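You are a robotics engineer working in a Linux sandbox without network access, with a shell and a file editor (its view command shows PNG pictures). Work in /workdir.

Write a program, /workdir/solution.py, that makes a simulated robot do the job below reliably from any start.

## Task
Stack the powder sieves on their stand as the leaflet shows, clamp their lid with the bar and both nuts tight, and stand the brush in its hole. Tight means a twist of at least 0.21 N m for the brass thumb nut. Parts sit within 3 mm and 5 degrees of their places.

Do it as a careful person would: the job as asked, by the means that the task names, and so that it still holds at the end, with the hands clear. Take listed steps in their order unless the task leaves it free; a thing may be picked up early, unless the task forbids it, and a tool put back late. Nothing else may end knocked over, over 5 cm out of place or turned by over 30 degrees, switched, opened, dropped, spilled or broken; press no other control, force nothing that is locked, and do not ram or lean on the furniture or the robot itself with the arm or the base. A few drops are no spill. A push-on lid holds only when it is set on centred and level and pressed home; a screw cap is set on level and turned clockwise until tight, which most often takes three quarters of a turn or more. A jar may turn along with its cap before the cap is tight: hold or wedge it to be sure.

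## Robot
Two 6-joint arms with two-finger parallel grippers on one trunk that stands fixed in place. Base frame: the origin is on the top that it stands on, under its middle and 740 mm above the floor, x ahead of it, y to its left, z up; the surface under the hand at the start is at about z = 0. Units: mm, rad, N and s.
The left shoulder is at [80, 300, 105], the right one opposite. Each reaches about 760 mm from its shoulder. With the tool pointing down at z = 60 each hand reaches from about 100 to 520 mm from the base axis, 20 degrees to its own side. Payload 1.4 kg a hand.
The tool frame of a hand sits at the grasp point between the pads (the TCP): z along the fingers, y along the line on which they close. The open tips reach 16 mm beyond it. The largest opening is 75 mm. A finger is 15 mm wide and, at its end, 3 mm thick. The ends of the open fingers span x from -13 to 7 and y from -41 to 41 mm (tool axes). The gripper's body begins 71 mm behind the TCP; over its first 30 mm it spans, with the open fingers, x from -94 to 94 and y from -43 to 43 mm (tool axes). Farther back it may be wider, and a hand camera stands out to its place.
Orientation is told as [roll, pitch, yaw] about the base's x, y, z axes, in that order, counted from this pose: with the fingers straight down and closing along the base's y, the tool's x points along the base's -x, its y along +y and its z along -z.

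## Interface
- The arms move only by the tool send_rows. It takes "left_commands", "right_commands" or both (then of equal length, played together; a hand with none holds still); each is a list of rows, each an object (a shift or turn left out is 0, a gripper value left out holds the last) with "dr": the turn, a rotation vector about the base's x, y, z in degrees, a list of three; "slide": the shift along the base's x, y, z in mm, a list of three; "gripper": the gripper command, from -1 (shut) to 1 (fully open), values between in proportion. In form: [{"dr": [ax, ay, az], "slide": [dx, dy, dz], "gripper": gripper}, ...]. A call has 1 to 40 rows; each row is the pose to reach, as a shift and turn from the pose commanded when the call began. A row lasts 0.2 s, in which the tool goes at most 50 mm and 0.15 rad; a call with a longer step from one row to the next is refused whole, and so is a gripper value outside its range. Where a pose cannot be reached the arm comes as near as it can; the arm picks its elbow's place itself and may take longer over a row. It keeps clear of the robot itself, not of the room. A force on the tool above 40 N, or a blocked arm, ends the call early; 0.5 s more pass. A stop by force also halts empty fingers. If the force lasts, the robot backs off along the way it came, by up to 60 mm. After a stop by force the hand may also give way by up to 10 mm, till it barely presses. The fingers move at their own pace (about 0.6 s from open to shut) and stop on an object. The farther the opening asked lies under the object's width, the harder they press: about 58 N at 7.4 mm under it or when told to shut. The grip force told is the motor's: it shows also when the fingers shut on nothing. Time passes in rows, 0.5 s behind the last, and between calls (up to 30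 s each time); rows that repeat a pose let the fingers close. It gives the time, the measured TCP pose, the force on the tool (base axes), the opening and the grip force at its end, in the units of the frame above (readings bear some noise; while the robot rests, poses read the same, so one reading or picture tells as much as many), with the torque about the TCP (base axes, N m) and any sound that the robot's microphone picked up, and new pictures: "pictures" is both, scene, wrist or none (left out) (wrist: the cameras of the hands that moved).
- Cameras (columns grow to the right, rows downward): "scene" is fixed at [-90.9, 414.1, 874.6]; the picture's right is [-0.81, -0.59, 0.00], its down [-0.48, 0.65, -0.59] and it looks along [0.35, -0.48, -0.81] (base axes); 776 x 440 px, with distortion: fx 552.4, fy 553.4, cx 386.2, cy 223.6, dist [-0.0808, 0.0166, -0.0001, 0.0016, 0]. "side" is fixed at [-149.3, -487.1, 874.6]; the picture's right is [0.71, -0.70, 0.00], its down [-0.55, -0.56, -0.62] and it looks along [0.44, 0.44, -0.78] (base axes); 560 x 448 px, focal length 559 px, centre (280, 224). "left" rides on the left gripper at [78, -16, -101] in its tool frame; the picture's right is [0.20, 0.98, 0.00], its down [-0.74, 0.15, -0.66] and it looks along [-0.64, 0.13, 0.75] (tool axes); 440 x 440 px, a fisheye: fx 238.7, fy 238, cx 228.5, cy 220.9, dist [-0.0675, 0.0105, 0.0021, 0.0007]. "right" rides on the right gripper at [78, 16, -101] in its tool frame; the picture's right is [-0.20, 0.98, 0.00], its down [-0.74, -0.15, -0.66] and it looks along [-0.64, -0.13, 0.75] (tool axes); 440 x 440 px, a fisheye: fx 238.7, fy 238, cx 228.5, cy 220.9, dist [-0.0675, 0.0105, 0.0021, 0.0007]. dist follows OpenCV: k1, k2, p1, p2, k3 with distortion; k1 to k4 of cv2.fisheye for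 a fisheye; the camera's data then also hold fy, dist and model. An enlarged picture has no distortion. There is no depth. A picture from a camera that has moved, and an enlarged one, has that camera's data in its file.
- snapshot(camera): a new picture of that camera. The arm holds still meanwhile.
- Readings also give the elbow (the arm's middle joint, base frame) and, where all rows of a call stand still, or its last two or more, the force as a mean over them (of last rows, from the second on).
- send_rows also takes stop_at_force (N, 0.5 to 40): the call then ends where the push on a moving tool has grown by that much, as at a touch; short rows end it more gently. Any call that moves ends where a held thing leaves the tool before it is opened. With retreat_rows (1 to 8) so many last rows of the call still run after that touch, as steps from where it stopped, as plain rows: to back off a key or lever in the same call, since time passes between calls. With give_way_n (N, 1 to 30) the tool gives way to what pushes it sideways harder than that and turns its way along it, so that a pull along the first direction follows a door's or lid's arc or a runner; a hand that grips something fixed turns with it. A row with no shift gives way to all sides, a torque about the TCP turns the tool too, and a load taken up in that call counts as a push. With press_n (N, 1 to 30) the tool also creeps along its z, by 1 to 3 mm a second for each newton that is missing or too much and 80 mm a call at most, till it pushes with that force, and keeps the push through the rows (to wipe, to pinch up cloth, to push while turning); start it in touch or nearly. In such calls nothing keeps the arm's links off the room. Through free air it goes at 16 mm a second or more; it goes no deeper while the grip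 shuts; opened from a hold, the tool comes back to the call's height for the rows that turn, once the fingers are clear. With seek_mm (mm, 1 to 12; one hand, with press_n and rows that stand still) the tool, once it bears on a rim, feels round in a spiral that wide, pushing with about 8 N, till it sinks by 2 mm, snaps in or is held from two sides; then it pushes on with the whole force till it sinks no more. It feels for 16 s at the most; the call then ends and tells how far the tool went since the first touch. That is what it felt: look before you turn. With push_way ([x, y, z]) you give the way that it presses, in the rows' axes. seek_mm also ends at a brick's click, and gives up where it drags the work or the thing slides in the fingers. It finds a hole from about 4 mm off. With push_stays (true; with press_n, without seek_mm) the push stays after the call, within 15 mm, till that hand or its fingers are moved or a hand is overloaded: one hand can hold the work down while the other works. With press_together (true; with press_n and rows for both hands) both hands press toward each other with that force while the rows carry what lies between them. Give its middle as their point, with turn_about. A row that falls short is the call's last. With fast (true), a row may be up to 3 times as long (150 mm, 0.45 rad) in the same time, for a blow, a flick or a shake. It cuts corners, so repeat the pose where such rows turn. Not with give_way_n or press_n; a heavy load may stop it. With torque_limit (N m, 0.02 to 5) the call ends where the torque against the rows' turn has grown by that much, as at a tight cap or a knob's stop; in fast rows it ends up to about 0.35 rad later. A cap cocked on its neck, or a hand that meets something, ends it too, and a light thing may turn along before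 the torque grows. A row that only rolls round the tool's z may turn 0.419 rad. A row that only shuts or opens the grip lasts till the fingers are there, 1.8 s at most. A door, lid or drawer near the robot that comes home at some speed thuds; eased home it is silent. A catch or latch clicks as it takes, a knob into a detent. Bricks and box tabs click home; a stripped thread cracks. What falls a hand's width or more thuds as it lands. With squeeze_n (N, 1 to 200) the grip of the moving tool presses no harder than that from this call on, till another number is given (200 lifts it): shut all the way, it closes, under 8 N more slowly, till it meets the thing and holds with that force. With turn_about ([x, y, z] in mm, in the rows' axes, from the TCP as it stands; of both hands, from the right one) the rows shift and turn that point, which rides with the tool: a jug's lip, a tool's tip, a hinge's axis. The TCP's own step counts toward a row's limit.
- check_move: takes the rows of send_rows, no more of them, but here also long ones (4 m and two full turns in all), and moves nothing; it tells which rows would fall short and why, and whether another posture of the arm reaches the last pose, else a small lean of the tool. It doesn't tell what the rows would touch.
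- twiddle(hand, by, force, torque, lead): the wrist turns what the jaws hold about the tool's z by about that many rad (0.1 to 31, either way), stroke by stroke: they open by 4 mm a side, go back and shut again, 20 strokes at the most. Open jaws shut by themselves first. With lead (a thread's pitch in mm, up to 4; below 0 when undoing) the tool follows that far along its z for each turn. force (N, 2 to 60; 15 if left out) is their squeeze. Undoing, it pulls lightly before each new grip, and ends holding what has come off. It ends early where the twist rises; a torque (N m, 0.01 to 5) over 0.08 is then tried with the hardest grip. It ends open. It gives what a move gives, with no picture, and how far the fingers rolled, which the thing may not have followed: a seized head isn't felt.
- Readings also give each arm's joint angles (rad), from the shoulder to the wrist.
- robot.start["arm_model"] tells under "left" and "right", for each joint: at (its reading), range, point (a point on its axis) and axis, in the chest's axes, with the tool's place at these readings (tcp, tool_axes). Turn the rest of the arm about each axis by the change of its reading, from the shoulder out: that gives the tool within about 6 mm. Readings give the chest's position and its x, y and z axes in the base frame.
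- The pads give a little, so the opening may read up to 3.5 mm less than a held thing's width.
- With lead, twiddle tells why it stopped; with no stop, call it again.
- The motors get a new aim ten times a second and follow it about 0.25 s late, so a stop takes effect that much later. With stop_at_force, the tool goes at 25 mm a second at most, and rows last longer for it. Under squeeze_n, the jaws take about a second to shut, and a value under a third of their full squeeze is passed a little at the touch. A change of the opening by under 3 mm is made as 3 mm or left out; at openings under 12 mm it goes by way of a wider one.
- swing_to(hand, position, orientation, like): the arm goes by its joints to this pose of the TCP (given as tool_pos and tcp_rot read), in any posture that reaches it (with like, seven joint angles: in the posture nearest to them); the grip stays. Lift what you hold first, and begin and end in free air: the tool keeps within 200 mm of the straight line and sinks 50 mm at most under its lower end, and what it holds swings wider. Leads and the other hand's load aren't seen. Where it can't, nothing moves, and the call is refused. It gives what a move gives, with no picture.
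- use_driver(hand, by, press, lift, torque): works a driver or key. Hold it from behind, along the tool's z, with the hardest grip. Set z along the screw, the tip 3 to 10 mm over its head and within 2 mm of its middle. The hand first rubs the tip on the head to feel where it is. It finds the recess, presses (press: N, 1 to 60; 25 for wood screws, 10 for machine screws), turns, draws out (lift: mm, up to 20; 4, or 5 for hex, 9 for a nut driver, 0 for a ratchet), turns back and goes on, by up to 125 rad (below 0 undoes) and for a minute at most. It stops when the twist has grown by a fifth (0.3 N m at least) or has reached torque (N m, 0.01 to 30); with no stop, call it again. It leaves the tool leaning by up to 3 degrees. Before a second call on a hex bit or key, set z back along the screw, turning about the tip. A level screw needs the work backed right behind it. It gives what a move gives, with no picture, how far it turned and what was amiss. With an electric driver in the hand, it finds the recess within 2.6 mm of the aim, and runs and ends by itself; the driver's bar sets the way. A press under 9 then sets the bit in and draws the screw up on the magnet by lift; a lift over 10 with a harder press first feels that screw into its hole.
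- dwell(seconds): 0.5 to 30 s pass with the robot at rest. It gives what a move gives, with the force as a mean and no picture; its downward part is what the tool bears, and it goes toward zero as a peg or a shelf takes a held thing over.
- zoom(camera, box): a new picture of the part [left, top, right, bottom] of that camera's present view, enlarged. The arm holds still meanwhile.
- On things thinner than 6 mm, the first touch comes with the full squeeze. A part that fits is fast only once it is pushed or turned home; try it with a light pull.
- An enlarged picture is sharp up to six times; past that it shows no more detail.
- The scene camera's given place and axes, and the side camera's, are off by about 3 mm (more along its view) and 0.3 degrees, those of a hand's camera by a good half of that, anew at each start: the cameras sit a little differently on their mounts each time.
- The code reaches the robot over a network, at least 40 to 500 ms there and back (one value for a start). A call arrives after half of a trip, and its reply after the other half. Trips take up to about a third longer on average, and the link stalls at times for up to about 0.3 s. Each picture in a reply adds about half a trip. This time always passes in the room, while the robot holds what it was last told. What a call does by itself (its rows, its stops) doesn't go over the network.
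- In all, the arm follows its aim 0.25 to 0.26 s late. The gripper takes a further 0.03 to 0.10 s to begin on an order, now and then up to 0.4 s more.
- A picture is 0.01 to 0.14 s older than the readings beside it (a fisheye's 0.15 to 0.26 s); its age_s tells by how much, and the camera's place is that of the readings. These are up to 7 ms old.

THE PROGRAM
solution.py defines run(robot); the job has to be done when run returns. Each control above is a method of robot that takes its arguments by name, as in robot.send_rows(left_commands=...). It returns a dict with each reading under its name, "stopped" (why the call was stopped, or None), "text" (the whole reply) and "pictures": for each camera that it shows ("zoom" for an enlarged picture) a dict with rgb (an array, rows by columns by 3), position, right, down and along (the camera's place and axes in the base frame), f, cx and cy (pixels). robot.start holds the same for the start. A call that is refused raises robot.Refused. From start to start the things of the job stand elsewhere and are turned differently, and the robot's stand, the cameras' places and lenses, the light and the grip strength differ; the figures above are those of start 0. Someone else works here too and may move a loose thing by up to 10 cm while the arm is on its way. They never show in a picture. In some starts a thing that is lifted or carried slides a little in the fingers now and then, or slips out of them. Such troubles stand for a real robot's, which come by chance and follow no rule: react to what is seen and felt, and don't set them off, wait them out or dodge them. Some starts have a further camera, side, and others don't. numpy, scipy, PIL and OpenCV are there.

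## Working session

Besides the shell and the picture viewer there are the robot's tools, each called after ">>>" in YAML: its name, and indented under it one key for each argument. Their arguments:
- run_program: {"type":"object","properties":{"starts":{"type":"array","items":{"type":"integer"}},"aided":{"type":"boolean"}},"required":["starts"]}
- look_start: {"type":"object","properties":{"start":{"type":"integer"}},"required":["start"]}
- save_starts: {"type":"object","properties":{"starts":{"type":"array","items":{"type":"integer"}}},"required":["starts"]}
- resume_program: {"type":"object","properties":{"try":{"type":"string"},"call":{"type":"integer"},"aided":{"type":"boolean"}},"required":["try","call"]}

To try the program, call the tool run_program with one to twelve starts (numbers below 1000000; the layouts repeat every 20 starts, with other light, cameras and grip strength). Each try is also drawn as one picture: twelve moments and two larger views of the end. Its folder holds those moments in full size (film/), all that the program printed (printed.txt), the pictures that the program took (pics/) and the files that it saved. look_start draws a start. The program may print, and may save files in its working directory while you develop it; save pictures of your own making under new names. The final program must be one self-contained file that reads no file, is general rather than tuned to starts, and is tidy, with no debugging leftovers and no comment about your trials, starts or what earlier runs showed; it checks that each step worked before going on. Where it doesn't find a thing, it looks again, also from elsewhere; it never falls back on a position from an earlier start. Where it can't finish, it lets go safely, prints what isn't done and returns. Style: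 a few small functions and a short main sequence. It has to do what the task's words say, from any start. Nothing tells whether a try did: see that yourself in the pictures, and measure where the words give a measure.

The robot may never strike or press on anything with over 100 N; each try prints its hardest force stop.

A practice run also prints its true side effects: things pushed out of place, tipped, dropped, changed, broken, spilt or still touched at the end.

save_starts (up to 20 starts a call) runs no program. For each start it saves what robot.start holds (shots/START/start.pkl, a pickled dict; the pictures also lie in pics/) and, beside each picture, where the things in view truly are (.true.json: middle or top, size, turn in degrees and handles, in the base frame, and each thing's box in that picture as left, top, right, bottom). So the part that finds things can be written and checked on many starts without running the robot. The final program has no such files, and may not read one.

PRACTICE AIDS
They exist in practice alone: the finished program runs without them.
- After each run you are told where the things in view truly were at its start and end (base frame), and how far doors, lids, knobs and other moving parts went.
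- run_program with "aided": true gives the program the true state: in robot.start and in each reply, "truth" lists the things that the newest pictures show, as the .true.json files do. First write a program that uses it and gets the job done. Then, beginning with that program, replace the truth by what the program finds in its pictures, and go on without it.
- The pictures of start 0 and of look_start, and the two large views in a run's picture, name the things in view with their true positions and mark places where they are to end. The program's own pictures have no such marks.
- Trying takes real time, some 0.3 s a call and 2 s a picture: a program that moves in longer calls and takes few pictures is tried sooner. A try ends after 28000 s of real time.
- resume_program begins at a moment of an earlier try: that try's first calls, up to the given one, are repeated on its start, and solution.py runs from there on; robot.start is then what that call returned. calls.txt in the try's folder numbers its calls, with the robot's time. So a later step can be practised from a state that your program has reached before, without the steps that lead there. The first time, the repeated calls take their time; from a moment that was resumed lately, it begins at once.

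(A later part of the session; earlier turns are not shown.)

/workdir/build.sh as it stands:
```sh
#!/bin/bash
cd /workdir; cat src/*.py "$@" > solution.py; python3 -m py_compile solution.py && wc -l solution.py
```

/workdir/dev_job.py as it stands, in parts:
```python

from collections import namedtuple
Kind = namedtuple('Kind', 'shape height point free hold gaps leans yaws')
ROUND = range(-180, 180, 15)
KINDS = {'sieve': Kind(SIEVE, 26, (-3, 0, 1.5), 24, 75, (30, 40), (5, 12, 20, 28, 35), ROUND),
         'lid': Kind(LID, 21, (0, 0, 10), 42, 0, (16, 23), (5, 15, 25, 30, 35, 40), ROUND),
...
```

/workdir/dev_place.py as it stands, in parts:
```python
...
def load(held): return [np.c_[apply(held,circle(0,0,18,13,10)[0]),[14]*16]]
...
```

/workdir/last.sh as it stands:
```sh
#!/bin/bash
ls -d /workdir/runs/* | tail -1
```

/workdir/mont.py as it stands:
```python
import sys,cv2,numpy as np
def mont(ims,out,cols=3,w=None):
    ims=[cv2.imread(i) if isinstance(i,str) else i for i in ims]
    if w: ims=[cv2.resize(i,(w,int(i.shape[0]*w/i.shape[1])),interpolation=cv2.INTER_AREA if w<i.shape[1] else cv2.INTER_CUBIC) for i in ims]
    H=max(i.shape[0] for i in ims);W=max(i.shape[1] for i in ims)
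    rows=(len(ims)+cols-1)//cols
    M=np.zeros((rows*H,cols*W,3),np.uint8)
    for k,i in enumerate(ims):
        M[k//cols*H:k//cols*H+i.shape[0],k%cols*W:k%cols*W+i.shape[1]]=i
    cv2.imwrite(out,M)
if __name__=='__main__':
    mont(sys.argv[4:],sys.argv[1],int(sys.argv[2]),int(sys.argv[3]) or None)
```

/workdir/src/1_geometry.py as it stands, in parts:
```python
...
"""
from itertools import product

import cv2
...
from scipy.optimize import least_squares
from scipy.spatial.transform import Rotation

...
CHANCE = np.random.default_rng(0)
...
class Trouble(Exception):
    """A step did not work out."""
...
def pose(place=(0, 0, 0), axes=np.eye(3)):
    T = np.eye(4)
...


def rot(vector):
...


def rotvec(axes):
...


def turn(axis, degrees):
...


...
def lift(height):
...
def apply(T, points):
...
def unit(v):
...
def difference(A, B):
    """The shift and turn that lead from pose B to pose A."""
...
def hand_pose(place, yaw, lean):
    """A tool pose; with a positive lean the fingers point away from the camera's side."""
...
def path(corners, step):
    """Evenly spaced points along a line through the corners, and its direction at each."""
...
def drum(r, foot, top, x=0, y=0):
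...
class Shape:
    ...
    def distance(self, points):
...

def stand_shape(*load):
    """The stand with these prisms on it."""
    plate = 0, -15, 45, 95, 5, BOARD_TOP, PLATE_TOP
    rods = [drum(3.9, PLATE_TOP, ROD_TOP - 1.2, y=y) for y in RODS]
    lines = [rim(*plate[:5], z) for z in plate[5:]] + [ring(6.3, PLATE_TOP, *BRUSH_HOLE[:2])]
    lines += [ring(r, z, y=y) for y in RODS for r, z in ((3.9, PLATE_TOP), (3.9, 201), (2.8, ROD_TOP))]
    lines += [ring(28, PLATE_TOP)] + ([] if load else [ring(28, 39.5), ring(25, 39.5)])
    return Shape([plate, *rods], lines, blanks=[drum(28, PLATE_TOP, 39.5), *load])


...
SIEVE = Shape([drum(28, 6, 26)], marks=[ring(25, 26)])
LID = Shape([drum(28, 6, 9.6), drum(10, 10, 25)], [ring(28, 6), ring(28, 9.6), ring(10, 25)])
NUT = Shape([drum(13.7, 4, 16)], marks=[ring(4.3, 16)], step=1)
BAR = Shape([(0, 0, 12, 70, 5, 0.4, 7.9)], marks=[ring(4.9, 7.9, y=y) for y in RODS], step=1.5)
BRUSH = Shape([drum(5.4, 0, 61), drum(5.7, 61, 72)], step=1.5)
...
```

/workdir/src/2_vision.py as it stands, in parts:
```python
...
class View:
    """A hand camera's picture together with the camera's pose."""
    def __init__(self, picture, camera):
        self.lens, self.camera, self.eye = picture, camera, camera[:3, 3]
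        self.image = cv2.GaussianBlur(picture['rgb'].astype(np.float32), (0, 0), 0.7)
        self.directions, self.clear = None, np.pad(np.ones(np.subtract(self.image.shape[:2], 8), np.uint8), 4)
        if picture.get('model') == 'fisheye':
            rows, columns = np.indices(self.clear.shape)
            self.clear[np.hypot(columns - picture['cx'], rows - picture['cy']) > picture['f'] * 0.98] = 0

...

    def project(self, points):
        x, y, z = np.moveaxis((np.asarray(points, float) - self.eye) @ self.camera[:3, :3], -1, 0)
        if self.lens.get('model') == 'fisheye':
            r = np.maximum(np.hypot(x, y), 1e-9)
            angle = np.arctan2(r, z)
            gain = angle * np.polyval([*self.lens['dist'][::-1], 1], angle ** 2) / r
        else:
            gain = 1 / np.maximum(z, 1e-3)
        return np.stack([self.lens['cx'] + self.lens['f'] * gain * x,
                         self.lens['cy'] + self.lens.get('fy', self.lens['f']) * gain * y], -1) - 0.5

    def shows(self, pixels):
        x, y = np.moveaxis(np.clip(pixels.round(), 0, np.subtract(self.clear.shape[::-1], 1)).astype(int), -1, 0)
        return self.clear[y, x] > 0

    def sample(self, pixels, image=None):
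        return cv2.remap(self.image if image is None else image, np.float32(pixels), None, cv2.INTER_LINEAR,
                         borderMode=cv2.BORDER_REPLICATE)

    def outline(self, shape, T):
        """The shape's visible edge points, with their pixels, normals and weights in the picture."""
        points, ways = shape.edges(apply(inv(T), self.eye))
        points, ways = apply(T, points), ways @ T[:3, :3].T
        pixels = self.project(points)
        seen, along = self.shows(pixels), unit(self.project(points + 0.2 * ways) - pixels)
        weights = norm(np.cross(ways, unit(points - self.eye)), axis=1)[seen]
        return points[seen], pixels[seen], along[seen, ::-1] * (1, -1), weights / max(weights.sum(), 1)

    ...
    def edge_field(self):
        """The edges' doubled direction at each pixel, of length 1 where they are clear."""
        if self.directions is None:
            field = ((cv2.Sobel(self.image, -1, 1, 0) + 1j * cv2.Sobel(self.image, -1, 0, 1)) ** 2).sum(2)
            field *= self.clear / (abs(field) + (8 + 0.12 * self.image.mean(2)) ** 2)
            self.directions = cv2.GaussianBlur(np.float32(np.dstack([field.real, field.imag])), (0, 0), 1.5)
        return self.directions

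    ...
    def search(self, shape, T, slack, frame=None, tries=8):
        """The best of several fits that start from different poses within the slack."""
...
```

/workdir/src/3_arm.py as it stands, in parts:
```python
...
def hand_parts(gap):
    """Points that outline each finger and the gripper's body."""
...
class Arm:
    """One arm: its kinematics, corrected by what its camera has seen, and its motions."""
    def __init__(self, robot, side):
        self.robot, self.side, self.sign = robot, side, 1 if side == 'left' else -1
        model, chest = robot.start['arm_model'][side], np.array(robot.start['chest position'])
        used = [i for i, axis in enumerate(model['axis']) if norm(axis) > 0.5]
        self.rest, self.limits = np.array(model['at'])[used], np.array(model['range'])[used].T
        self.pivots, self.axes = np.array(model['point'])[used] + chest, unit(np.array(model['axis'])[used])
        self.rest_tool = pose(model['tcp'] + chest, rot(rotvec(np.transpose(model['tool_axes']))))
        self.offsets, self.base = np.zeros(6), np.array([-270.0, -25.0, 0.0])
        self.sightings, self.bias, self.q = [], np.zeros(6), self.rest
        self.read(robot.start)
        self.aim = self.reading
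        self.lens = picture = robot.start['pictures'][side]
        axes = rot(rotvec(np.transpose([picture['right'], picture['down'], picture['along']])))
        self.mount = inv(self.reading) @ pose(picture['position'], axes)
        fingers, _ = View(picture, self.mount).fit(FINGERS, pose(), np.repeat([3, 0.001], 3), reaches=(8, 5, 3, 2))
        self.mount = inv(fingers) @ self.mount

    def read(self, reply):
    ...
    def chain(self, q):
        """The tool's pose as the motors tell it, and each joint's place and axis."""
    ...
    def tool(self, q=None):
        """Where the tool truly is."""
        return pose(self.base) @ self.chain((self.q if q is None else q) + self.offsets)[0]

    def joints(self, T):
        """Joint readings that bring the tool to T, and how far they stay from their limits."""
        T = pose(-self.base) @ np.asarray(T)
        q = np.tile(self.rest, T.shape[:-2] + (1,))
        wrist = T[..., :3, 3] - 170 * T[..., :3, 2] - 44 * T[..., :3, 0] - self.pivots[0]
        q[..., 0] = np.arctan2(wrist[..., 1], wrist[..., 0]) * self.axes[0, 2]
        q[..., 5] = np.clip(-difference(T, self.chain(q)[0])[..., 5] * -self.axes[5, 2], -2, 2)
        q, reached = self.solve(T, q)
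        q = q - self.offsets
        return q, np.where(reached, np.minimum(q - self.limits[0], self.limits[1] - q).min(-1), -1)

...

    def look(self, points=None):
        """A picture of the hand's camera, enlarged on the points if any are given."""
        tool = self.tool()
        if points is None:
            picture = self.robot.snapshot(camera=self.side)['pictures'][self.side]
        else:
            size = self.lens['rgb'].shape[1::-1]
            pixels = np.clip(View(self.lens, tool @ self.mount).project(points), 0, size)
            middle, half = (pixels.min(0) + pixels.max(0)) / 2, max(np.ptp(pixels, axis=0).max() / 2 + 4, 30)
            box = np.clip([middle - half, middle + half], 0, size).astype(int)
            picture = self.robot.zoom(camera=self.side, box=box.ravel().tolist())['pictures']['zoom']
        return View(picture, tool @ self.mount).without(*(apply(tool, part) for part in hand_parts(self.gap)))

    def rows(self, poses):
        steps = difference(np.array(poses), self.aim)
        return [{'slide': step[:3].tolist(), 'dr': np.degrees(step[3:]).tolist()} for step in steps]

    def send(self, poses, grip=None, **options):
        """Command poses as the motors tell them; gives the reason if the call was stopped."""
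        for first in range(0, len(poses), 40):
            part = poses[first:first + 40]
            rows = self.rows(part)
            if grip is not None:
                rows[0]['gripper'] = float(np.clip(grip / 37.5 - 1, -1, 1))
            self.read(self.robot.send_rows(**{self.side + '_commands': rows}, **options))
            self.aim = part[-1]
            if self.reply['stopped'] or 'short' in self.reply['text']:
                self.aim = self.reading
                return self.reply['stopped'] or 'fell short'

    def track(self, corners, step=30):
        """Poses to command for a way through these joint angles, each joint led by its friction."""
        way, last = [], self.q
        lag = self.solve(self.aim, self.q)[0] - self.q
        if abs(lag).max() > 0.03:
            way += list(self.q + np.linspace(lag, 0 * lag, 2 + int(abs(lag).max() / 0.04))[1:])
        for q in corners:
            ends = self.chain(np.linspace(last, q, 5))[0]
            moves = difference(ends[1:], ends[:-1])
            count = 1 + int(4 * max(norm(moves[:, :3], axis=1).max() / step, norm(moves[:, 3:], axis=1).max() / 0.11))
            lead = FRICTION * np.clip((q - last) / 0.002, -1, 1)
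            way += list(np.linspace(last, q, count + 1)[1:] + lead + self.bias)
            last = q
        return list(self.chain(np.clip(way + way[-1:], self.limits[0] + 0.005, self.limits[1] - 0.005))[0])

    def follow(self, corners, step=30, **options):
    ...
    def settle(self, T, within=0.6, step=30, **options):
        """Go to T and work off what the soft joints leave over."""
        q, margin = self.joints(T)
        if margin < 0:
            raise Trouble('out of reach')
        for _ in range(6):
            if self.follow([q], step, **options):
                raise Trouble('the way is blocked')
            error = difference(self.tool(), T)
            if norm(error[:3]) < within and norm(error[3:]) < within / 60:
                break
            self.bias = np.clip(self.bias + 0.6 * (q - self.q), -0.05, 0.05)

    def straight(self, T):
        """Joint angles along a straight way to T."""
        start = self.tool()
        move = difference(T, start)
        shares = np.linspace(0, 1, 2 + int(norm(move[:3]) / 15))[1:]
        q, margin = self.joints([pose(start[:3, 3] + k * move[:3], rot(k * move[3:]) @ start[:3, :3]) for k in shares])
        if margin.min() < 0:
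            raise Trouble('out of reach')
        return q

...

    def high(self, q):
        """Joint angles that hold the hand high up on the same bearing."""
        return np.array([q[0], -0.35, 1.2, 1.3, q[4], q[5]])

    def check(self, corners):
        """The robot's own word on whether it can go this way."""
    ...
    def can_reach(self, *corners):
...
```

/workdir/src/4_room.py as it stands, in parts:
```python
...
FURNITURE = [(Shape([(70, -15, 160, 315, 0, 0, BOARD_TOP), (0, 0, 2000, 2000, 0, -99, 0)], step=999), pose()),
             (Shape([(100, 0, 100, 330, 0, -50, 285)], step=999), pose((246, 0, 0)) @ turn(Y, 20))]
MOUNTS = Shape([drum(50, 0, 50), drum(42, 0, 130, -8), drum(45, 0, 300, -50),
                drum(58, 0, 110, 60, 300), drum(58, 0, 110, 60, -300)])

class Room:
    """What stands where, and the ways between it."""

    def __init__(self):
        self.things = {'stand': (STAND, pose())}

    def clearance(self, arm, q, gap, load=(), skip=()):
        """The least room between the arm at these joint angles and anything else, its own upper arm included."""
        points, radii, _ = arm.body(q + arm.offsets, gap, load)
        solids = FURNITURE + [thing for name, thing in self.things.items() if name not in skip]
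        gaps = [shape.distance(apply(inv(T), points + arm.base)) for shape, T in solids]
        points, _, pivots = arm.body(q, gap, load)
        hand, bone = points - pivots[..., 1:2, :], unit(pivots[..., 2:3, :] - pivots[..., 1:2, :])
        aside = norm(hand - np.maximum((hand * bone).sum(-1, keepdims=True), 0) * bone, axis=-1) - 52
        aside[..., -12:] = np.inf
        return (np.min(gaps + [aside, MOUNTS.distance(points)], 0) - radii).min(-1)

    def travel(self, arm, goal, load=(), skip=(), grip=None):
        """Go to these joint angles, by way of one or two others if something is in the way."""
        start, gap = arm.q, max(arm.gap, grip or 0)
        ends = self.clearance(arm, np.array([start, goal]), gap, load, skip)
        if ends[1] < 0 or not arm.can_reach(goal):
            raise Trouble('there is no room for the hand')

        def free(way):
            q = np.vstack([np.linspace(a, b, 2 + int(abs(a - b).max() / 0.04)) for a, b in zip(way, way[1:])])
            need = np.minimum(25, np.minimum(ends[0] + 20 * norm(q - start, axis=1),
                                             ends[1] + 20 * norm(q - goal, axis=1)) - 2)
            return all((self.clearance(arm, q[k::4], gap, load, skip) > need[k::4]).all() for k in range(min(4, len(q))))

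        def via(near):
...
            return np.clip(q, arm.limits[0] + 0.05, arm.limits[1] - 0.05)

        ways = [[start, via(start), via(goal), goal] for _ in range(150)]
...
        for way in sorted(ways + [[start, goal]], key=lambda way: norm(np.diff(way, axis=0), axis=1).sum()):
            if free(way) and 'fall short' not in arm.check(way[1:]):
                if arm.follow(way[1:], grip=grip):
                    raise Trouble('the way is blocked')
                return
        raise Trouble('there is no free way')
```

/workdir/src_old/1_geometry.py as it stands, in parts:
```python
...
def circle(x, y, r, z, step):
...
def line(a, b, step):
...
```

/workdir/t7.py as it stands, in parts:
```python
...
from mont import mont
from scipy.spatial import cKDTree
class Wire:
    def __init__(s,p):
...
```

```bash
cd /workdir
python3 - <<'E'
s=open('src/2_vision.py').read()
a=s.index('        self.directions, self.clear');b=s.index('    def project(')
s=s[:a]+'''        self.directions, self.depth = None, np.pad(np.full(np.subtract(self.image.shape[:2], 8), 1e4, np.float32), 4)
        if picture.get('model') == 'fisheye':
            rows, columns = np.indices(self.depth.shape)
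            self.depth[np.hypot(columns - picture['cx'], rows - picture['cy']) > picture['f'] * 0.98] = 0

    def without(self, *clouds):
        """Leave out what lies behind these clouds of points."""
        for cloud in clouds:
            hull = cv2.convexHull(np.int32(np.clip(self.project(cloud), -3e4, 3e4)))
            cover = cv2.fillConvexPoly(np.full_like(self.depth, 1e4), hull, norm(cloud - self.eye, axis=1).min())
            self.depth = np.minimum(self.depth, cover)
        return self

'''+s[b:]
a=s.index('    def shows(');b=s.index('    def sample(')
s=s[:a]+'''    def shows(self, points):
        pixels = np.clip(self.project(points).round(), 0, np.subtract(self.depth.shape[::-1], 1)).astype(int)
        return self.depth[pixels[..., 1], pixels[..., 0]] > norm(points - self.eye, axis=-1)

'''+s[b:]
s=s.replace("self.shows(pixels), unit","self.shows(points), unit").replace("field *= self.clear / (","field *= (self.depth > 90) / (")
open('src/2_vision.py','w').write(s)

s=open('src/3_arm.py').read()
s=s.replace('''        self.sightings, self.bias, self.q = [], np.zeros(6), self.rest
''','''        self.sightings, self.bias, self.q, self.drift = [], np.zeros(6), self.rest, pose()
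        self.load, self.held, self.other = None, pose(), None
''')
s=s.replace("return pose(self.base) @ self.chain((self.q if q is None else q) + self.offsets)[0]","return self.drift @ pose(self.base) @ self.chain((self.q if q is None else q) + self.offsets)[0]")
s=s.replace("T = pose(-self.base) @ np.asarray(T)","T = inv(self.drift @ pose(self.base)) @ np.asarray(T)")
a=s.index('    def look(');b=s.index('    def rows(')
s=s[:a]+'''    def look(self, points=None):
        """A picture of the hand's camera, enlarged on the points if any are given."""
        camera = self.tool() @ self.mount
        if points is None:
            picture = self.robot.snapshot(camera=self.side)['pictures'][self.side]
        else:
            size = self.lens['rgb'].shape[1::-1]
            pixels = np.clip(View(self.lens, camera).project(points), 0, size)
            middle, half = (pixels.min(0) + pixels.max(0)) / 2, max(np.ptp(pixels, axis=0).max() / 2 + 4, 30)
            box = np.clip([middle - half, middle + half], 0, size).astype(int)
            picture = self.robot.zoom(camera=self.side, box=box.ravel().tolist())['pictures']['zoom']
        hands = [apply(arm.tool(), part) for arm in (self, self.other) for part in hand_parts(arm.gap)]
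        return View(picture, camera).without(*(part for part in hands if apply(inv(camera), part)[:, 2].max() > 50))

'''+s[b:]
a=s.index('    def send(');b=s.index('    def track(')
s=s[:a]+'''    def send(self, poses, grip=None, **options):
        """Command poses as the motors tell them; tells whether a stop that was asked for ended the motion."""
        for first in range(0, len(poses), 40):
            part = poses[first:first + 40]
            rows = self.rows(part)
            if grip is not None:
                rows[0]['gripper'] = float(np.clip(grip / 37.5 - 1, -1, 1))
            self.read(self.robot.send_rows(**{self.side + '_commands': rows}, **options))
            self.aim, stopped = part[-1], self.reply['stopped']
            if stopped or 'short' in self.reply['text']:
                self.aim = self.reading
                if stopped and 'asked' in stopped:
                    return True
                raise Trouble(stopped or 'the arm fell short')
        return False

'''+s[b:]
s=s.replace('''            if self.follow([q], step, **options):
                raise Trouble('the way is blocked')
''','''            self.follow([q], step, **options)
''')
a=s.index('    def straight(');b=s.index('    def high(')
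s=s[:a]+'''    def glide(self, T, step, **options):
        """Go straight to T, by so many millimetres a row."""
        start = self.tool()
        move = difference(T, start)
        shares = np.linspace(0, 1, 2 + int(norm(move[:3]) / 15))[1:]
        q, margin = self.joints([pose(start[:3, 3] + k * move[:3], rot(k * move[3:]) @ start[:3, :3]) for k in shares])
        if margin.min() < 0:
            raise Trouble('out of reach')
        return self.follow(q, step, **options)

    def grip(self, gap, **options):
        self.send([self.aim] * 3, grip=gap, **options)

    def body(self, q, gap):
        """Balls that outline the hand, its load and the forearm at these joint angles."""
        T, pivots, _ = self.chain(q)
        camera = np.array([84, -17 * self.sign, -108])
        points = hand_parts(gap) + ([apply(self.held, self.load.shape.points[::5])] if self.load else [])
        balls = np.vstack([np.pad(np.vstack(points), ((0, 0), (0, 1))), [(*camera, 21)],
                           [(-44, 0, z, 33) for z in range(-100, -200, -20)],
                           [(*p, 7) for p in path([(-15, 0, -125), camera], 12)[0]]])
        hand = np.einsum('...ij,mj->...mi', T[..., :3, :3], balls[:, :3]) + T[..., None, :3, 3]
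        links = np.moveaxis(np.vstack([np.linspace(pivots[..., i, :], pivots[..., i + 1, :], n)
                                       for i, n in ((2, 9), (3, 3))]), 0, -2)
        return np.concatenate([hand, links], -2), np.r_[balls[:, 3], [42] * 12], pivots

    def placed(self, q, gap):
        """The same balls where they truly are."""
        points, radii, _ = self.body(q + self.offsets, gap)
        return apply(self.drift, points + self.base), radii

'''+s[b:]
open('src/3_arm.py','w').write(s)

s=open('src/4_room.py').read()
s=s[:s.index('class Room')]+'''class Room:
    """The two arms, what stands where, and the ways between it."""

    def __init__(self, robot):
        self.arms = left, right = Arm(robot, 'left'), Arm(robot, 'right')
        left.other, right.other = right, left
        self.stand, self.stack, self.things = pose(), [], {}

    def clearance(self, arm, q, gap, skip=(), others=()):
        """The least room between the arm at these joint angles and anything else, the robot included."""
        points, radii = arm.placed(q, gap)
        solids = FURNITURE + [(stand_shape(*self.stack), self.stand)] * ('stand' not in skip)
        solids += [(PARTS[name].shape, T) for name, T in self.things.items() if name not in skip]
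        gaps = [shape.distance(apply(inv(T), points)) for shape, T in solids]
        balls, sizes = arm.other.placed(np.array([arm.other.q, *others]), arm.other.gap)
        for size in np.unique(sizes):
            gaps.append(cKDTree(balls[:, sizes == size].reshape(-1, 3)).query(points, 1, 0.05, 2, 160)[0] - size - 25)
        points, _, pivots = arm.body(q, gap)
        hand, bone = points - pivots[..., 1:2, :], unit(pivots[..., 2:3, :] - pivots[..., 1:2, :])
        aside = norm(hand - np.maximum((hand * bone).sum(-1, keepdims=True), 0) * bone, axis=-1) - 52
        aside[..., -12:] = np.inf
        return (np.min(gaps + [aside, MOUNTS.distance(points)], 0) - radii).min(-1)

    def ease(self, arm, poses, gap, **options):
        """How easily the hand takes each row of these poses: its least room and joint margin."""
        q, margin = arm.joints(poses)
        merit = margin.min(1) * 120
        good = merit > 0
        if good.any():
            merit[good] = np.minimum(merit[good], self.clearance(arm, q[good], gap, **options).min(1) + 5)
        return merit

    def travel(self, arm, T, grip=None):
        """Bring the tool to T, by way of one or two other places if something is in the way."""
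        arm.drift = pose()
        start, (goal, margin), gap = arm.q, arm.joints(T), max(arm.gap, grip or 0)
        ends = self.clearance(arm, np.array([start, goal]), gap)
        if min(ends[1], margin) < 0 or not arm.can_reach(goal):
            raise Trouble('there is no room for the hand')

        def free(way):
            q = np.vstack([np.linspace(a, b, 2 + int(abs(a - b).max() / 0.04)) for a, b in zip(way, way[1:])])
            need = np.minimum(25, np.minimum(ends[0] + 20 * norm(q - start, axis=1),
                                             ends[1] + 20 * norm(q - goal, axis=1)) - 2)
            return all((self.clearance(arm, q[k::4], gap) > need[k::4]).all() for k in range(min(4, len(q))))

        def via(near):
            pull = CHANCE.uniform(0, 1, 6) * CHANCE.uniform(0, 1)
            q = near + pull * (arm.high(near) - near) + CHANCE.normal(0, 0.08, 6)
            return np.clip(q, arm.limits[0] + 0.05, arm.limits[1] - 0.05)

        ways = [[start, via(start), via(goal), goal] for _ in range(150)]
        ways += [[start, via(start + (goal - start) * CHANCE.uniform()), goal] for _ in range(100)]
        for way in sorted(ways + [[start, goal]], key=lambda way: norm(np.diff(way, axis=0), axis=1).sum()):
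            if free(way) and 'fall short' not in arm.check(way[1:]):
                return arm.follow(way[1:], grip=grip)
        raise Trouble('there is no free way')

    def park(self, *arms):
        for arm in arms:
            self.travel(arm, arm.beside(300, 380, 280, 10, 35))
'''
open('src/4_room.py','w').write(s)
s=open('src/3_arm.py').read()
s=s.replace('''    def high(''','''    def beside(self, x, y, z, yaw, lean):
        """A tool pose that is given in the robot's frame as for the left arm."""
        return pose(self.base) @ hand_pose((x, y * self.sign, z), yaw * self.sign, lean)

    def high(''')
open('src/3_arm.py','w').write(s)
g=open('src/1_geometry.py').read()
g=g.replace("from itertools import product\n","from collections import namedtuple\nfrom functools import lru_cache\nfrom itertools import product\n").replace("from scipy.spatial.transform","from scipy.spatial import cKDTree\nfrom scipy.spatial.transform")
g=g.replace("def stand_shape","@lru_cache\ndef stand_shape")
g+='''
# How a part is taken: the height of the grip on it, where that lies in the tool's frame, the openings for
# letting go and holding, the openings that tell of a hold, and the tool's leans and yaws against the part.
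Kind = namedtuple('Kind', 'shape height point free hold gaps leans yaws')
ROUND = range(-180, 180, 15)
SIEVES = ('pan', 'white', 'blue', 'yellow', 'green', 'red', 'black')
PARTS = {**dict.fromkeys(SIEVES, Kind(SIEVE, 26, (-3, 0, 1.5), 24, 75, (30, 42), (5, 12, 20, 28, 35), ROUND)),
         **dict.fromkeys(('first nut', 'second nut'), Kind(NUT, 12, (0, 0, 10), 50, 0, (23, 30), (25, 30, 35, 40), ROUND)),
         'lid': Kind(LID, 21, (0, 0, 10), 42, 0, (15, 23), (5, 15, 25, 30, 35, 40), ROUND),
         'bar': Kind(BAR, 5, (0, 0, 10), 46, 0, (19, 27), (20, 30, 35, 40, 45), (-90, 90)),
         'brush': Kind(BRUSH, 52, (0, 0, 9), 36, 0, (6, 14), (45, 52, 60), ROUND)}
'''
open('src/1_geometry.py','w').write(g)
E
cat > src/6_handling.py <<'E'


# ---------------------------------------------------------------- taking and placing

Plan = namedtuple('Plan', 'arm grasp yaw')


def grasp(kind, yaw, lean):
    """The tool's pose in the frame of a part that it holds."""
    return hand_pose((0, 0, kind.height), yaw, lean) @ pose(-np.array(kind.point))


def plan(room, name, goal, way, yaws=None):
    """An arm and grasp that suit both the part's place and these offsets from its goal, if there are any."""
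    kind, start, options = PARTS[name], room.things[name], []
    yaws, gap = yaws or kind.yaws, max(kind.free, 36)
    for arm, lean in product(room.arms, kind.leans):
        grasps, ends = (np.array([grasp(kind, yaw, lean) for yaw in among]) for among in (kind.yaws, yaws))
        put = room.ease(arm, np.stack([goal @ pose(offset) @ ends for offset in way], 1), gap, skip=[name])
        if put.max() > 0:
            take = room.ease(arm, np.stack([start @ lift(h) @ grasps for h in (0, 45)], 1), gap, skip=[name])
            options += [(min(take[i], put.max(), 14) + 0.05 * (min(take[i], 40) + min(put.max(), 40)),
                         Plan(arm, grasps[i], yaws[put.argmax()])) for i in np.argsort(-take)[:3]]
    for merit, option in sorted(options, key=lambda option: -option[0])[:8]:
        poses = [start @ lift(h) @ option.grasp for h in (45, 0)]
        if merit > 8 and option.arm.can_reach(*option.arm.joints(poses)[0]):
            return option


def see(arm, shape, T, slack, frame=None, hidden=()):
    """The pose of a shape that is expected near T, from an enlarged picture."""
    view = arm.look(shape.box(T, 4 + 1.5 * max(slack))).without(*hidden)
    T, share = view.search(shape, T, slack, frame)
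    if share < 0.3:
        raise Trouble('a part is not where it was expected')
    return T


def see_load(arm):
    """Measure how the held part sits in the fingers."""
    tool = arm.tool()
    arm.held = inv(tool) @ see(arm, arm.load.shape, tool @ arm.held, (3, 1, 3, 0.02, 0.08, 0.02), tool)


def see_stand(room, arm):
    """Correct the arm's idea of where it is by a look at the stand."""
    loads = [apply(a.tool() @ a.held, a.load.shape.points) for a in room.arms if a.load]
    seen = see(arm, stand_shape(*room.stack), room.stand, (6, 6, 6, 0.015, 0.015, 0.025), room.stand @ lift(120), loads)
    arm.drift = room.stand @ inv(seen) @ arm.drift


def take(room, name, arm, held):
    """Close in on the part under the camera's eye, grip it and lift it."""
    kind, T = PARTS[name], room.things[name]
    room.travel(arm, T @ lift(45) @ held, grip=kind.free)
    for height, slack in ((45, 8), (22, 3)):
        arm.settle(T @ lift(height) @ held, 1)
        T = upright_as(see(arm, kind.shape, T, (slack, slack, slack, 0.04, 0.04, 0.05)), T, kind)
    arm.settle(T @ lift(20) @ held, 0.7)
    arm.settle(T @ held, 1, 8)
    arm.grip(kind.hold)
    if not kind.gaps[0] < arm.gap < kind.gaps[1]:
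        raise Trouble('the grip missed')
    del room.things[name]
    arm.load, arm.held = kind, inv(held)
    arm.glide(lift(40) @ arm.tool(), 15)
    see_load(arm)


def upright_as(T, like, kind):
    """T, turned about its own axis to match another pose if the part is round."""
    return T @ turn(Z, np.degrees(difference(inv(T) @ like, pose())[5]) * (kind.yaws is ROUND))


def hand_for(arm, T, yaw):
    """The tool's pose at this yaw that brings the held part to T."""
    want = hand_pose((0, 0, 0), yaw, 35)[:3, :3]
    spins = np.arange(360) if arm.load.yaws is ROUND else (0, 180)
    return T @ max((turn(Z, spin) @ inv(arm.held) for spin in spins), key=lambda H: (H[:3, :3] * want).sum())


def watch(room, arm, point, others):
    """Bring the other hand to where its camera sees the point from aside, clear of these tool poses."""
    eye, across = arm.other, unit((point - (arm.tool() @ arm.mount)[:3, 3])[:2])
    options = list(product(ROUND, (25, 35, 45), (70, 100, 130, 170)))
    poses = np.array([hand_pose(point, yaw, lean) @ pose((0.2 * far - 30, 0, -far)) for yaw, lean, far in options])
    rays = point - (poses @ eye.mount)[:, :3, 3]
    merit = abs(unit(rays[:, :2]) @ (across[1], -across[0])) * 200 - norm(rays, axis=1) * 0.5
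    eye.drift = pose()
    merit[room.ease(eye, poses[:, None], eye.gap, others=arm.joints(others)[0]) < 18] = -np.inf
    for i in np.argsort(-merit)[:6]:
        if merit[i] > -np.inf and eye.can_reach(eye.joints(poses[i])[0]):
            return room.travel(eye, poses[i])
    raise Trouble('the other hand finds no place to look from')


def cross_check(room, arm, keys):
    """Where the held part is over the stand. Each camera is trusted across its line of sight alone."""
    see_load(arm)
    for eye in (arm, arm.other):
        see_stand(room, eye)
    T = arm.tool() @ arm.held
    aside = see(arm.other, arm.load.shape, T, (3, 3, 3, 0.02, 0.02, 0.02))
    rows, errors = [0.05 * X, 0.05 * Y, 5 * Z], [0, 0, 0]
    for (eye, seen), key in product(((arm, T), (arm.other, aside)), keys):
        across = unit(np.cross(Z, apply(T, key) - (eye.tool() @ eye.mount)[:3, 3]))
        rows.append([*across[:2], np.cross(T[:3, :3] @ key, across)[2]])
        errors.append(across @ (apply(seen, key) - apply(T, key)))
    x, y, spin = np.linalg.lstsq(rows, errors, rcond=None)[0]
    fused = pose(T[:3, 3] + (x, y, (aside - T)[2, 3] / 2), rot(spin * Z) @ T[:3, :3])
    arm.drift = fused @ inv(T) @ arm.drift
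    return fused


def line_up(room, arm, goal, yaw, heights, keys=((0, 0, 0),)):
    """Bring the held part step by step down to just over its goal, till both cameras agree that it is in line."""
    for height in [*heights, *heights[-1:] * 4]:
        arm.settle(hand_for(arm, goal @ lift(height), yaw), 0.4, 6)
        miss = apply(inv(goal) @ cross_check(room, arm, keys), keys) - keys
        if height == heights[-1] and norm(miss[:, :2], axis=1).max() < 0.7:
            return
E
python3 - <<'E'
open('/workdir/dev_common.py','w').write('''

# ======== dev
import pickle, os, traceback
np.set_printoptions(precision=2,suppress=True,linewidth=170)
OUT=open('log.txt','w')
def log(*a): print(*a,file=OUT,flush=True)
def vec(T): return np.r_[T[:3,3],np.degrees(rotvec(T[:3,:3]))]
VIEWS=[]; G={}
def keep(v,tag,items=()):
    im=v.lens['rgb'][:,:,::-1].copy()
    im[v.depth<9e3]=im[v.depth<9e3]*.8+(30,0,0)
    for shape,T in items:
        for p in v.outline(shape,T)[1]: cv2.circle(im,(int(p[0]*16),int(p[1]*16)),10,(255,0,255),-1,cv2.LINE_AA,4)
    n=len(VIEWS); VIEWS.append(tag); cv2.imwrite('o%03d_%s.jpg'%(n,tag),im)
    pickle.dump((tag,v.lens,v.camera,[i[1] for i in items],v.depth.astype(np.float16)),open('o%03d_%s.pkl'%(n,tag),'wb')); return n
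NAMES={'steel sieve pan':'pan','sieve lid':'lid','clamp bar':'bar','sieve brush':'brush','brass thumb nut':'nut','sieve stand':'stand'}
def short(t): return NAMES.get(t['name'],t['name'].split()[0] if 'powder' in t['name'] else None)
def true_things(tr,S):
    out={}
    for t in tr:
        n=short(t)
        if n in(None,'stand'): continue
        if n=='nut': n='first nut' if 'first nut' not in out else 'second nut'
        c=np.array(t['centre'])-S; R=np.eye(3)
        if t['tilt'] and n!='brush':
            d=c[:2]-(70,-15); e=abs(d)-(160,315); k=int(e[1]>e[0]); w=np.zeros(3); w[k]=np.sign(d[k])
            R=rot(np.cross(Z,w)*np.radians(t['tilt']))
        if n=='bar': R=rot(Z*np.radians(t['yaw']+90))
        out[n]=pose(c,R)@lift(-t['size'][2]/2)
    return out
def truly(*names):
    r=G['robot'].snapshot(camera='scene')
    return [(short(t),*(np.array(t['centre'])-G['S']-(0,0,t['size'][2]/2)).tolist(),t['tilt'],t['yaw']) for t in r.get('truth',[]) if short(t) in names]
def note(a): return [l for l in a.reply['text'].split('\\n') if not l.startswith(('left','right','chest','clock'))]
_send=Arm.send
def _logged(self,*a,**k):
    try: return _send(self,*a,**k)
    finally:
        if note(self): log('  NOTE',self.side,note(self))
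Arm.send=_logged
def tagof(shape): return {id(SIEVE):'sieve',id(LID):'lid',id(NUT):'nut',id(BAR):'bar',id(BRUSH):'brush'}.get(id(shape),'stand')
def see(arm, shape, T, slack, frame=None, hidden=()):
    view = arm.look(shape.box(T, 4 + 1.5 * max(slack))).without(*hidden)
    T2, share = view.search(shape, T, slack, frame); n=keep(view,arm.side[0]+tagof(shape),[(shape,T2)]); F=T if frame is None else frame
    log('   see',n,arm.side,tagof(shape),vec(inv(F)@T2@inv(T)@F),'%.2f'%share)
    if share < 0.3: raise Trouble('a part is not where it was expected')
    return T2
_cc=cross_check
def cross_check(room,arm,keys):
    T=_cc(room,arm,keys); log('  fused',vec(inv(room.stand)@T),truly(tagof(arm.load.shape)) if G.get('truth') else ''); return T
def save(room,tag):
    ds=[{k:v for k,v in a.__dict__.items() if k not in('robot','other','load')} for a in room.arms]
    for d,a in zip(ds,room.arms): d['loadname']=next((n for n,k in PARTS.items() if k is a.load),None)
    pickle.dump((G['S'],ds,{k:v for k,v in room.__dict__.items() if k!='arms'}),open('state_%s.pkl'%tag,'wb')); log('SAVED',tag,G['robot'].dwell(seconds=.5)['clock'])
def restore(robot,path):
    G['S'],ds,rd=pickle.load(open('/workdir/runs/'+path,'rb')); G['robot']=robot; room=Room.__new__(Room); room.arms=[]
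    for d in ds:
        a=Arm.__new__(Arm); a.drift=pose(); a.held=pose(); a.__dict__.update(d); a.robot=robot; a.load=PARTS.get(d.get('loadname')); room.arms.append(a)
    room.arms[0].other,room.arms[1].other=room.arms[1],room.arms[0]
    room.__dict__.update(rd if 'things' in rd else dict(things={{'nut1':'first nut','nut2':'second nut'}.get(n,n):T for n,T in rd.items() if n in('bar','nut1','nut2','brush')},stand=pose(),stack=[]))
    return room
''')
E
cat > dev_exp.py <<'E'

def run(robot):
    room=restore(robot,'018_start2/state_lid.pkl'); room.stack=[drum(28,32,184),drum(10,184,200)]; G['truth']=1
    goal=lift(200); keys=np.array([(0,55,0),(0,-55,0.)])
    a,g,yaw=plan(room,'bar',goal,[(0,0,40),(0,0,0)]); take(room,'bar',a,g)
    room.travel(a,hand_for(a,goal@lift(42),yaw)); see_stand(room,a)
    watch(room,a,apply(goal,(0,0,20)),[hand_for(a,goal@lift(h),yaw) for h in(0,40)])
    line_up(room,a,goal,yaw,(32,27),keys)
    r=a.glide(hand_for(a,goal@lift(14),yaw),2,stop_at_force=10); log('down',r,a.force); T=cross_check(room,a,keys)
    if T[2,3]>220: return
    r=a.glide(hand_for(a,goal@lift(-1),yaw),2,stop_at_force=10); log('down',r,a.force); T=cross_check(room,a,keys)
    a.grip(a.load.free); a.load=None; a.glide(lift(35)@a.tool(),8); log(truly('bar','stand','lid')); room.stack.append((0,0,12,70,5,200,208))
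    room.park(a.other,a); save(room,'bar')
E
./build.sh dev_common.py dev_exp.py
```

```text
777 solution.py
```

>>> resume_program:
  try: "018_start2"
  call: 522
  aided: true

```text
start 2: the program ran to its end; ended at 630 s after 82 calls; force stops 0; side effects: none; picture: runs/020_start2/film.png
truly, at the start (base frame, mm): steel sieve pan middle [208.0, -171.0, 25.0], turned 29.0 degrees; white powder sieve middle [155.0, 148.0, 13.0], turned 101.0 degrees; blue powder sieve middle [335.0, -288.0, 25.0], turned -66.0 degrees; yellow powder sieve middle [361.0, 337.0, 21.0], turned -82.0 degrees; green powder sieve middle [340.0, -160.0, 25.0], turned -90.0 degrees; red powder sieve middle [230.0, 269.0, 25.0], turned 81.0 degrees; black powder sieve middle [441.0, 20.0, 25.0], turned 86.0 degrees; sieve lid middle [181.0, -320.0, 20.0], turned -70.0 degrees; clamp bar middle [420.0, 220.0, 28.0], turned -90.0 degrees; sieve brush middle [420.0, -258.0, 61.0], turned -90.0 degrees; brass thumb nut middle [402.0, -124.0, 20.0], turned 89.0 degrees; brass thumb nut middle [493.0, -53.0, 20.0], turned -63.0 degrees; cream work board middle [350.0, 10.0, 17.0], turned -90.0 degrees; sieve stand middle [280.0, 10.0, 117.0], turned -90.0 degrees; divider middle [315.0, -600.0, 34.0], turned 0.0 degrees; slotted block middle [315.0, -600.0, 10.0], turned 0.0 degrees
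truly, at the end (base frame, mm): steel sieve pan middle [280.0, 25.0, 47.0], turned 44.0 degrees; white powder sieve middle [280.0, 25.0, 67.0], turned 121.0 degrees; blue powder sieve middle [281.0, 25.0, 87.0], turned -29.0 degrees; yellow powder sieve middle [280.0, 25.0, 107.0], turned -145.0 degrees; green powder sieve middle [280.0, 25.0, 127.0], turned -74.0 degrees; red powder sieve middle [279.0, 25.0, 147.0], turned 34.0 degrees; black powder sieve middle [278.0, 25.0, 167.0], turned 118.0 degrees; sieve lid middle [278.0, 26.0, 187.0], turned -11.0 degrees; clamp bar middle [280.0, 25.0, 204.0], turned -90.0 degrees; sieve brush middle [420.0, -258.0, 61.0], turned -90.0 degrees; brass thumb nut middle [402.0, -124.0, 20.0], turned 89.0 degrees; brass thumb nut middle [493.0, -53.0, 20.0], turned -63.0 degrees; divider middle [315.0, -600.0, 34.0], turned 0.0 degrees; slotted block middle [315.0, -600.0, 10.0], turned 0.0 degrees; sieve stand middle [280.0, 10.0, 117.0], turned -90.0 degrees
```

```bash
cd $(/workdir/last.sh) && pwd && cut -c1-200 log.txt; cat printed.txt | tail
```

```text
/workdir/runs/020_start2
   see 0 left bar [-2.46  1.22 -5.96  0.69 -0.3  -0.14] 0.70
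   see 1 left bar [-0.44 -2.52  0.81 -0.14  0.7  -0.29] 0.68
   see 2 left bar [ 0.75  0.47 -0.76  0.59  0.25 -0.47] 0.68
   see 3 left stand [ 0.55 -0.   -2.49  1.14  0.27  0.34] 0.69
   see 4 left bar [-0.07 -0.03 -0.03 -0.25 -0.03  0.11] 0.68
   see 5 left stand [ 0.61 -2.08  0.13  0.28 -0.28 -0.11] 0.71
   see 6 right stand [ 2.92  1.27 -0.14  0.06  0.21 -0.35] 0.78
   see 7 right bar [ 2.58 -3.4  -1.8   1.78 -1.21  0.41] 0.72
  fused [  0.79  -2.54 230.87  -0.26  -0.05   0.02] [('bar', 1.0, -2.0, 232.0, 1, -90.0)]
   see 8 left bar [ 0.   -0.07  0.02 -0.23  0.01  0.2 ] 0.67
   see 9 left stand [ 0.19 -5.33 -1.75  0.03  0.09 -0.57] 0.72
   see 10 right stand [-0.11 -0.38 -0.27 -0.1   0.1  -0.  ] 0.78
   see 11 right bar [ 2.23 -3.57 -1.99  1.79 -1.09  0.34] 0.70
  fused [  0.52   0.92 227.96  -0.11  -0.43   0.27] [('bar', 1.0, 2.0, 229.0, 2, -89.0)]
   see 12 left bar [ 0.03  0.03 -0.04 -0.06  0.04 -0.06] 0.66
   see 13 left stand [ 0.52 -4.56 -0.53  0.   -0.03 -0.27] 0.71
   see 14 right stand [-0.09 -0.22 -0.25 -0.05  0.    0.  ] 0.78
   see 15 right bar [ 2.34 -3.42 -1.96  1.8  -1.07  0.36] 0.71
  fused [  0.23  -0.13 226.77   0.02  -0.07  -0.01] [('bar', 1.0, 1.0, 228.0, 1, -90.0)]
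down False [ 4.6 -2.3  3.2]
   see 16 left bar [-0.04  0.06  0.13  0.16 -0.03 -0.02] 0.65
   see 17 left stand [ 0.18 -5.12 -0.42 -0.16 -0.03 -0.44] 0.74
   see 18 right stand [-0.04 -0.1  -0.06 -0.03 -0.   -0.02] 0.78
   see 19 right bar [ 2.25 -2.64 -1.84  1.76 -1.31  0.42] 0.65
  fused [ -0.57  -0.13 212.89   0.25   0.36  -0.1 ] [('bar', 0.0, 0.0, 214.0, 2, -90.0)]
down False [ 4.5 -2.5  2.3]
   see 20 left bar [ 0.08 -0.05 -0.26  0.12  0.06 -0.04] 0.54
   see 21 left stand [ 1.32 -3.61 -0.94  0.1  -0.06 -0.06] 0.72
   see 22 right stand [-0.02 -0.05  0.11 -0.06  0.08 -0.01] 0.78
   see 23 right bar [-0.45 -4.98 -0.34  0.89  1.59 -0.34] 0.55
  fused [ -0.33  -0.45 199.71   0.51   0.36  -0.07] [('bar', 0.0, 0.0, 200.0, 2, -90.0)]
[('lid', -2.0, 1.0, 174.0, 0, -11.0), ('bar', 0.0, 0.0, 200.0, 0, -90.0), ('stand', 0.0, -15.0, 11.5, 0, -90.0)]
SAVED bar 629.6
```

```bash
cd /workdir/runs/020_start2 && python3 ../../mont.py /tmp/m.png 3 600 o005*.jpg o009*.jpg o008*.jpg o010*.jpg o011*.jpg o023*.jpg
```

```text
(no output)
```

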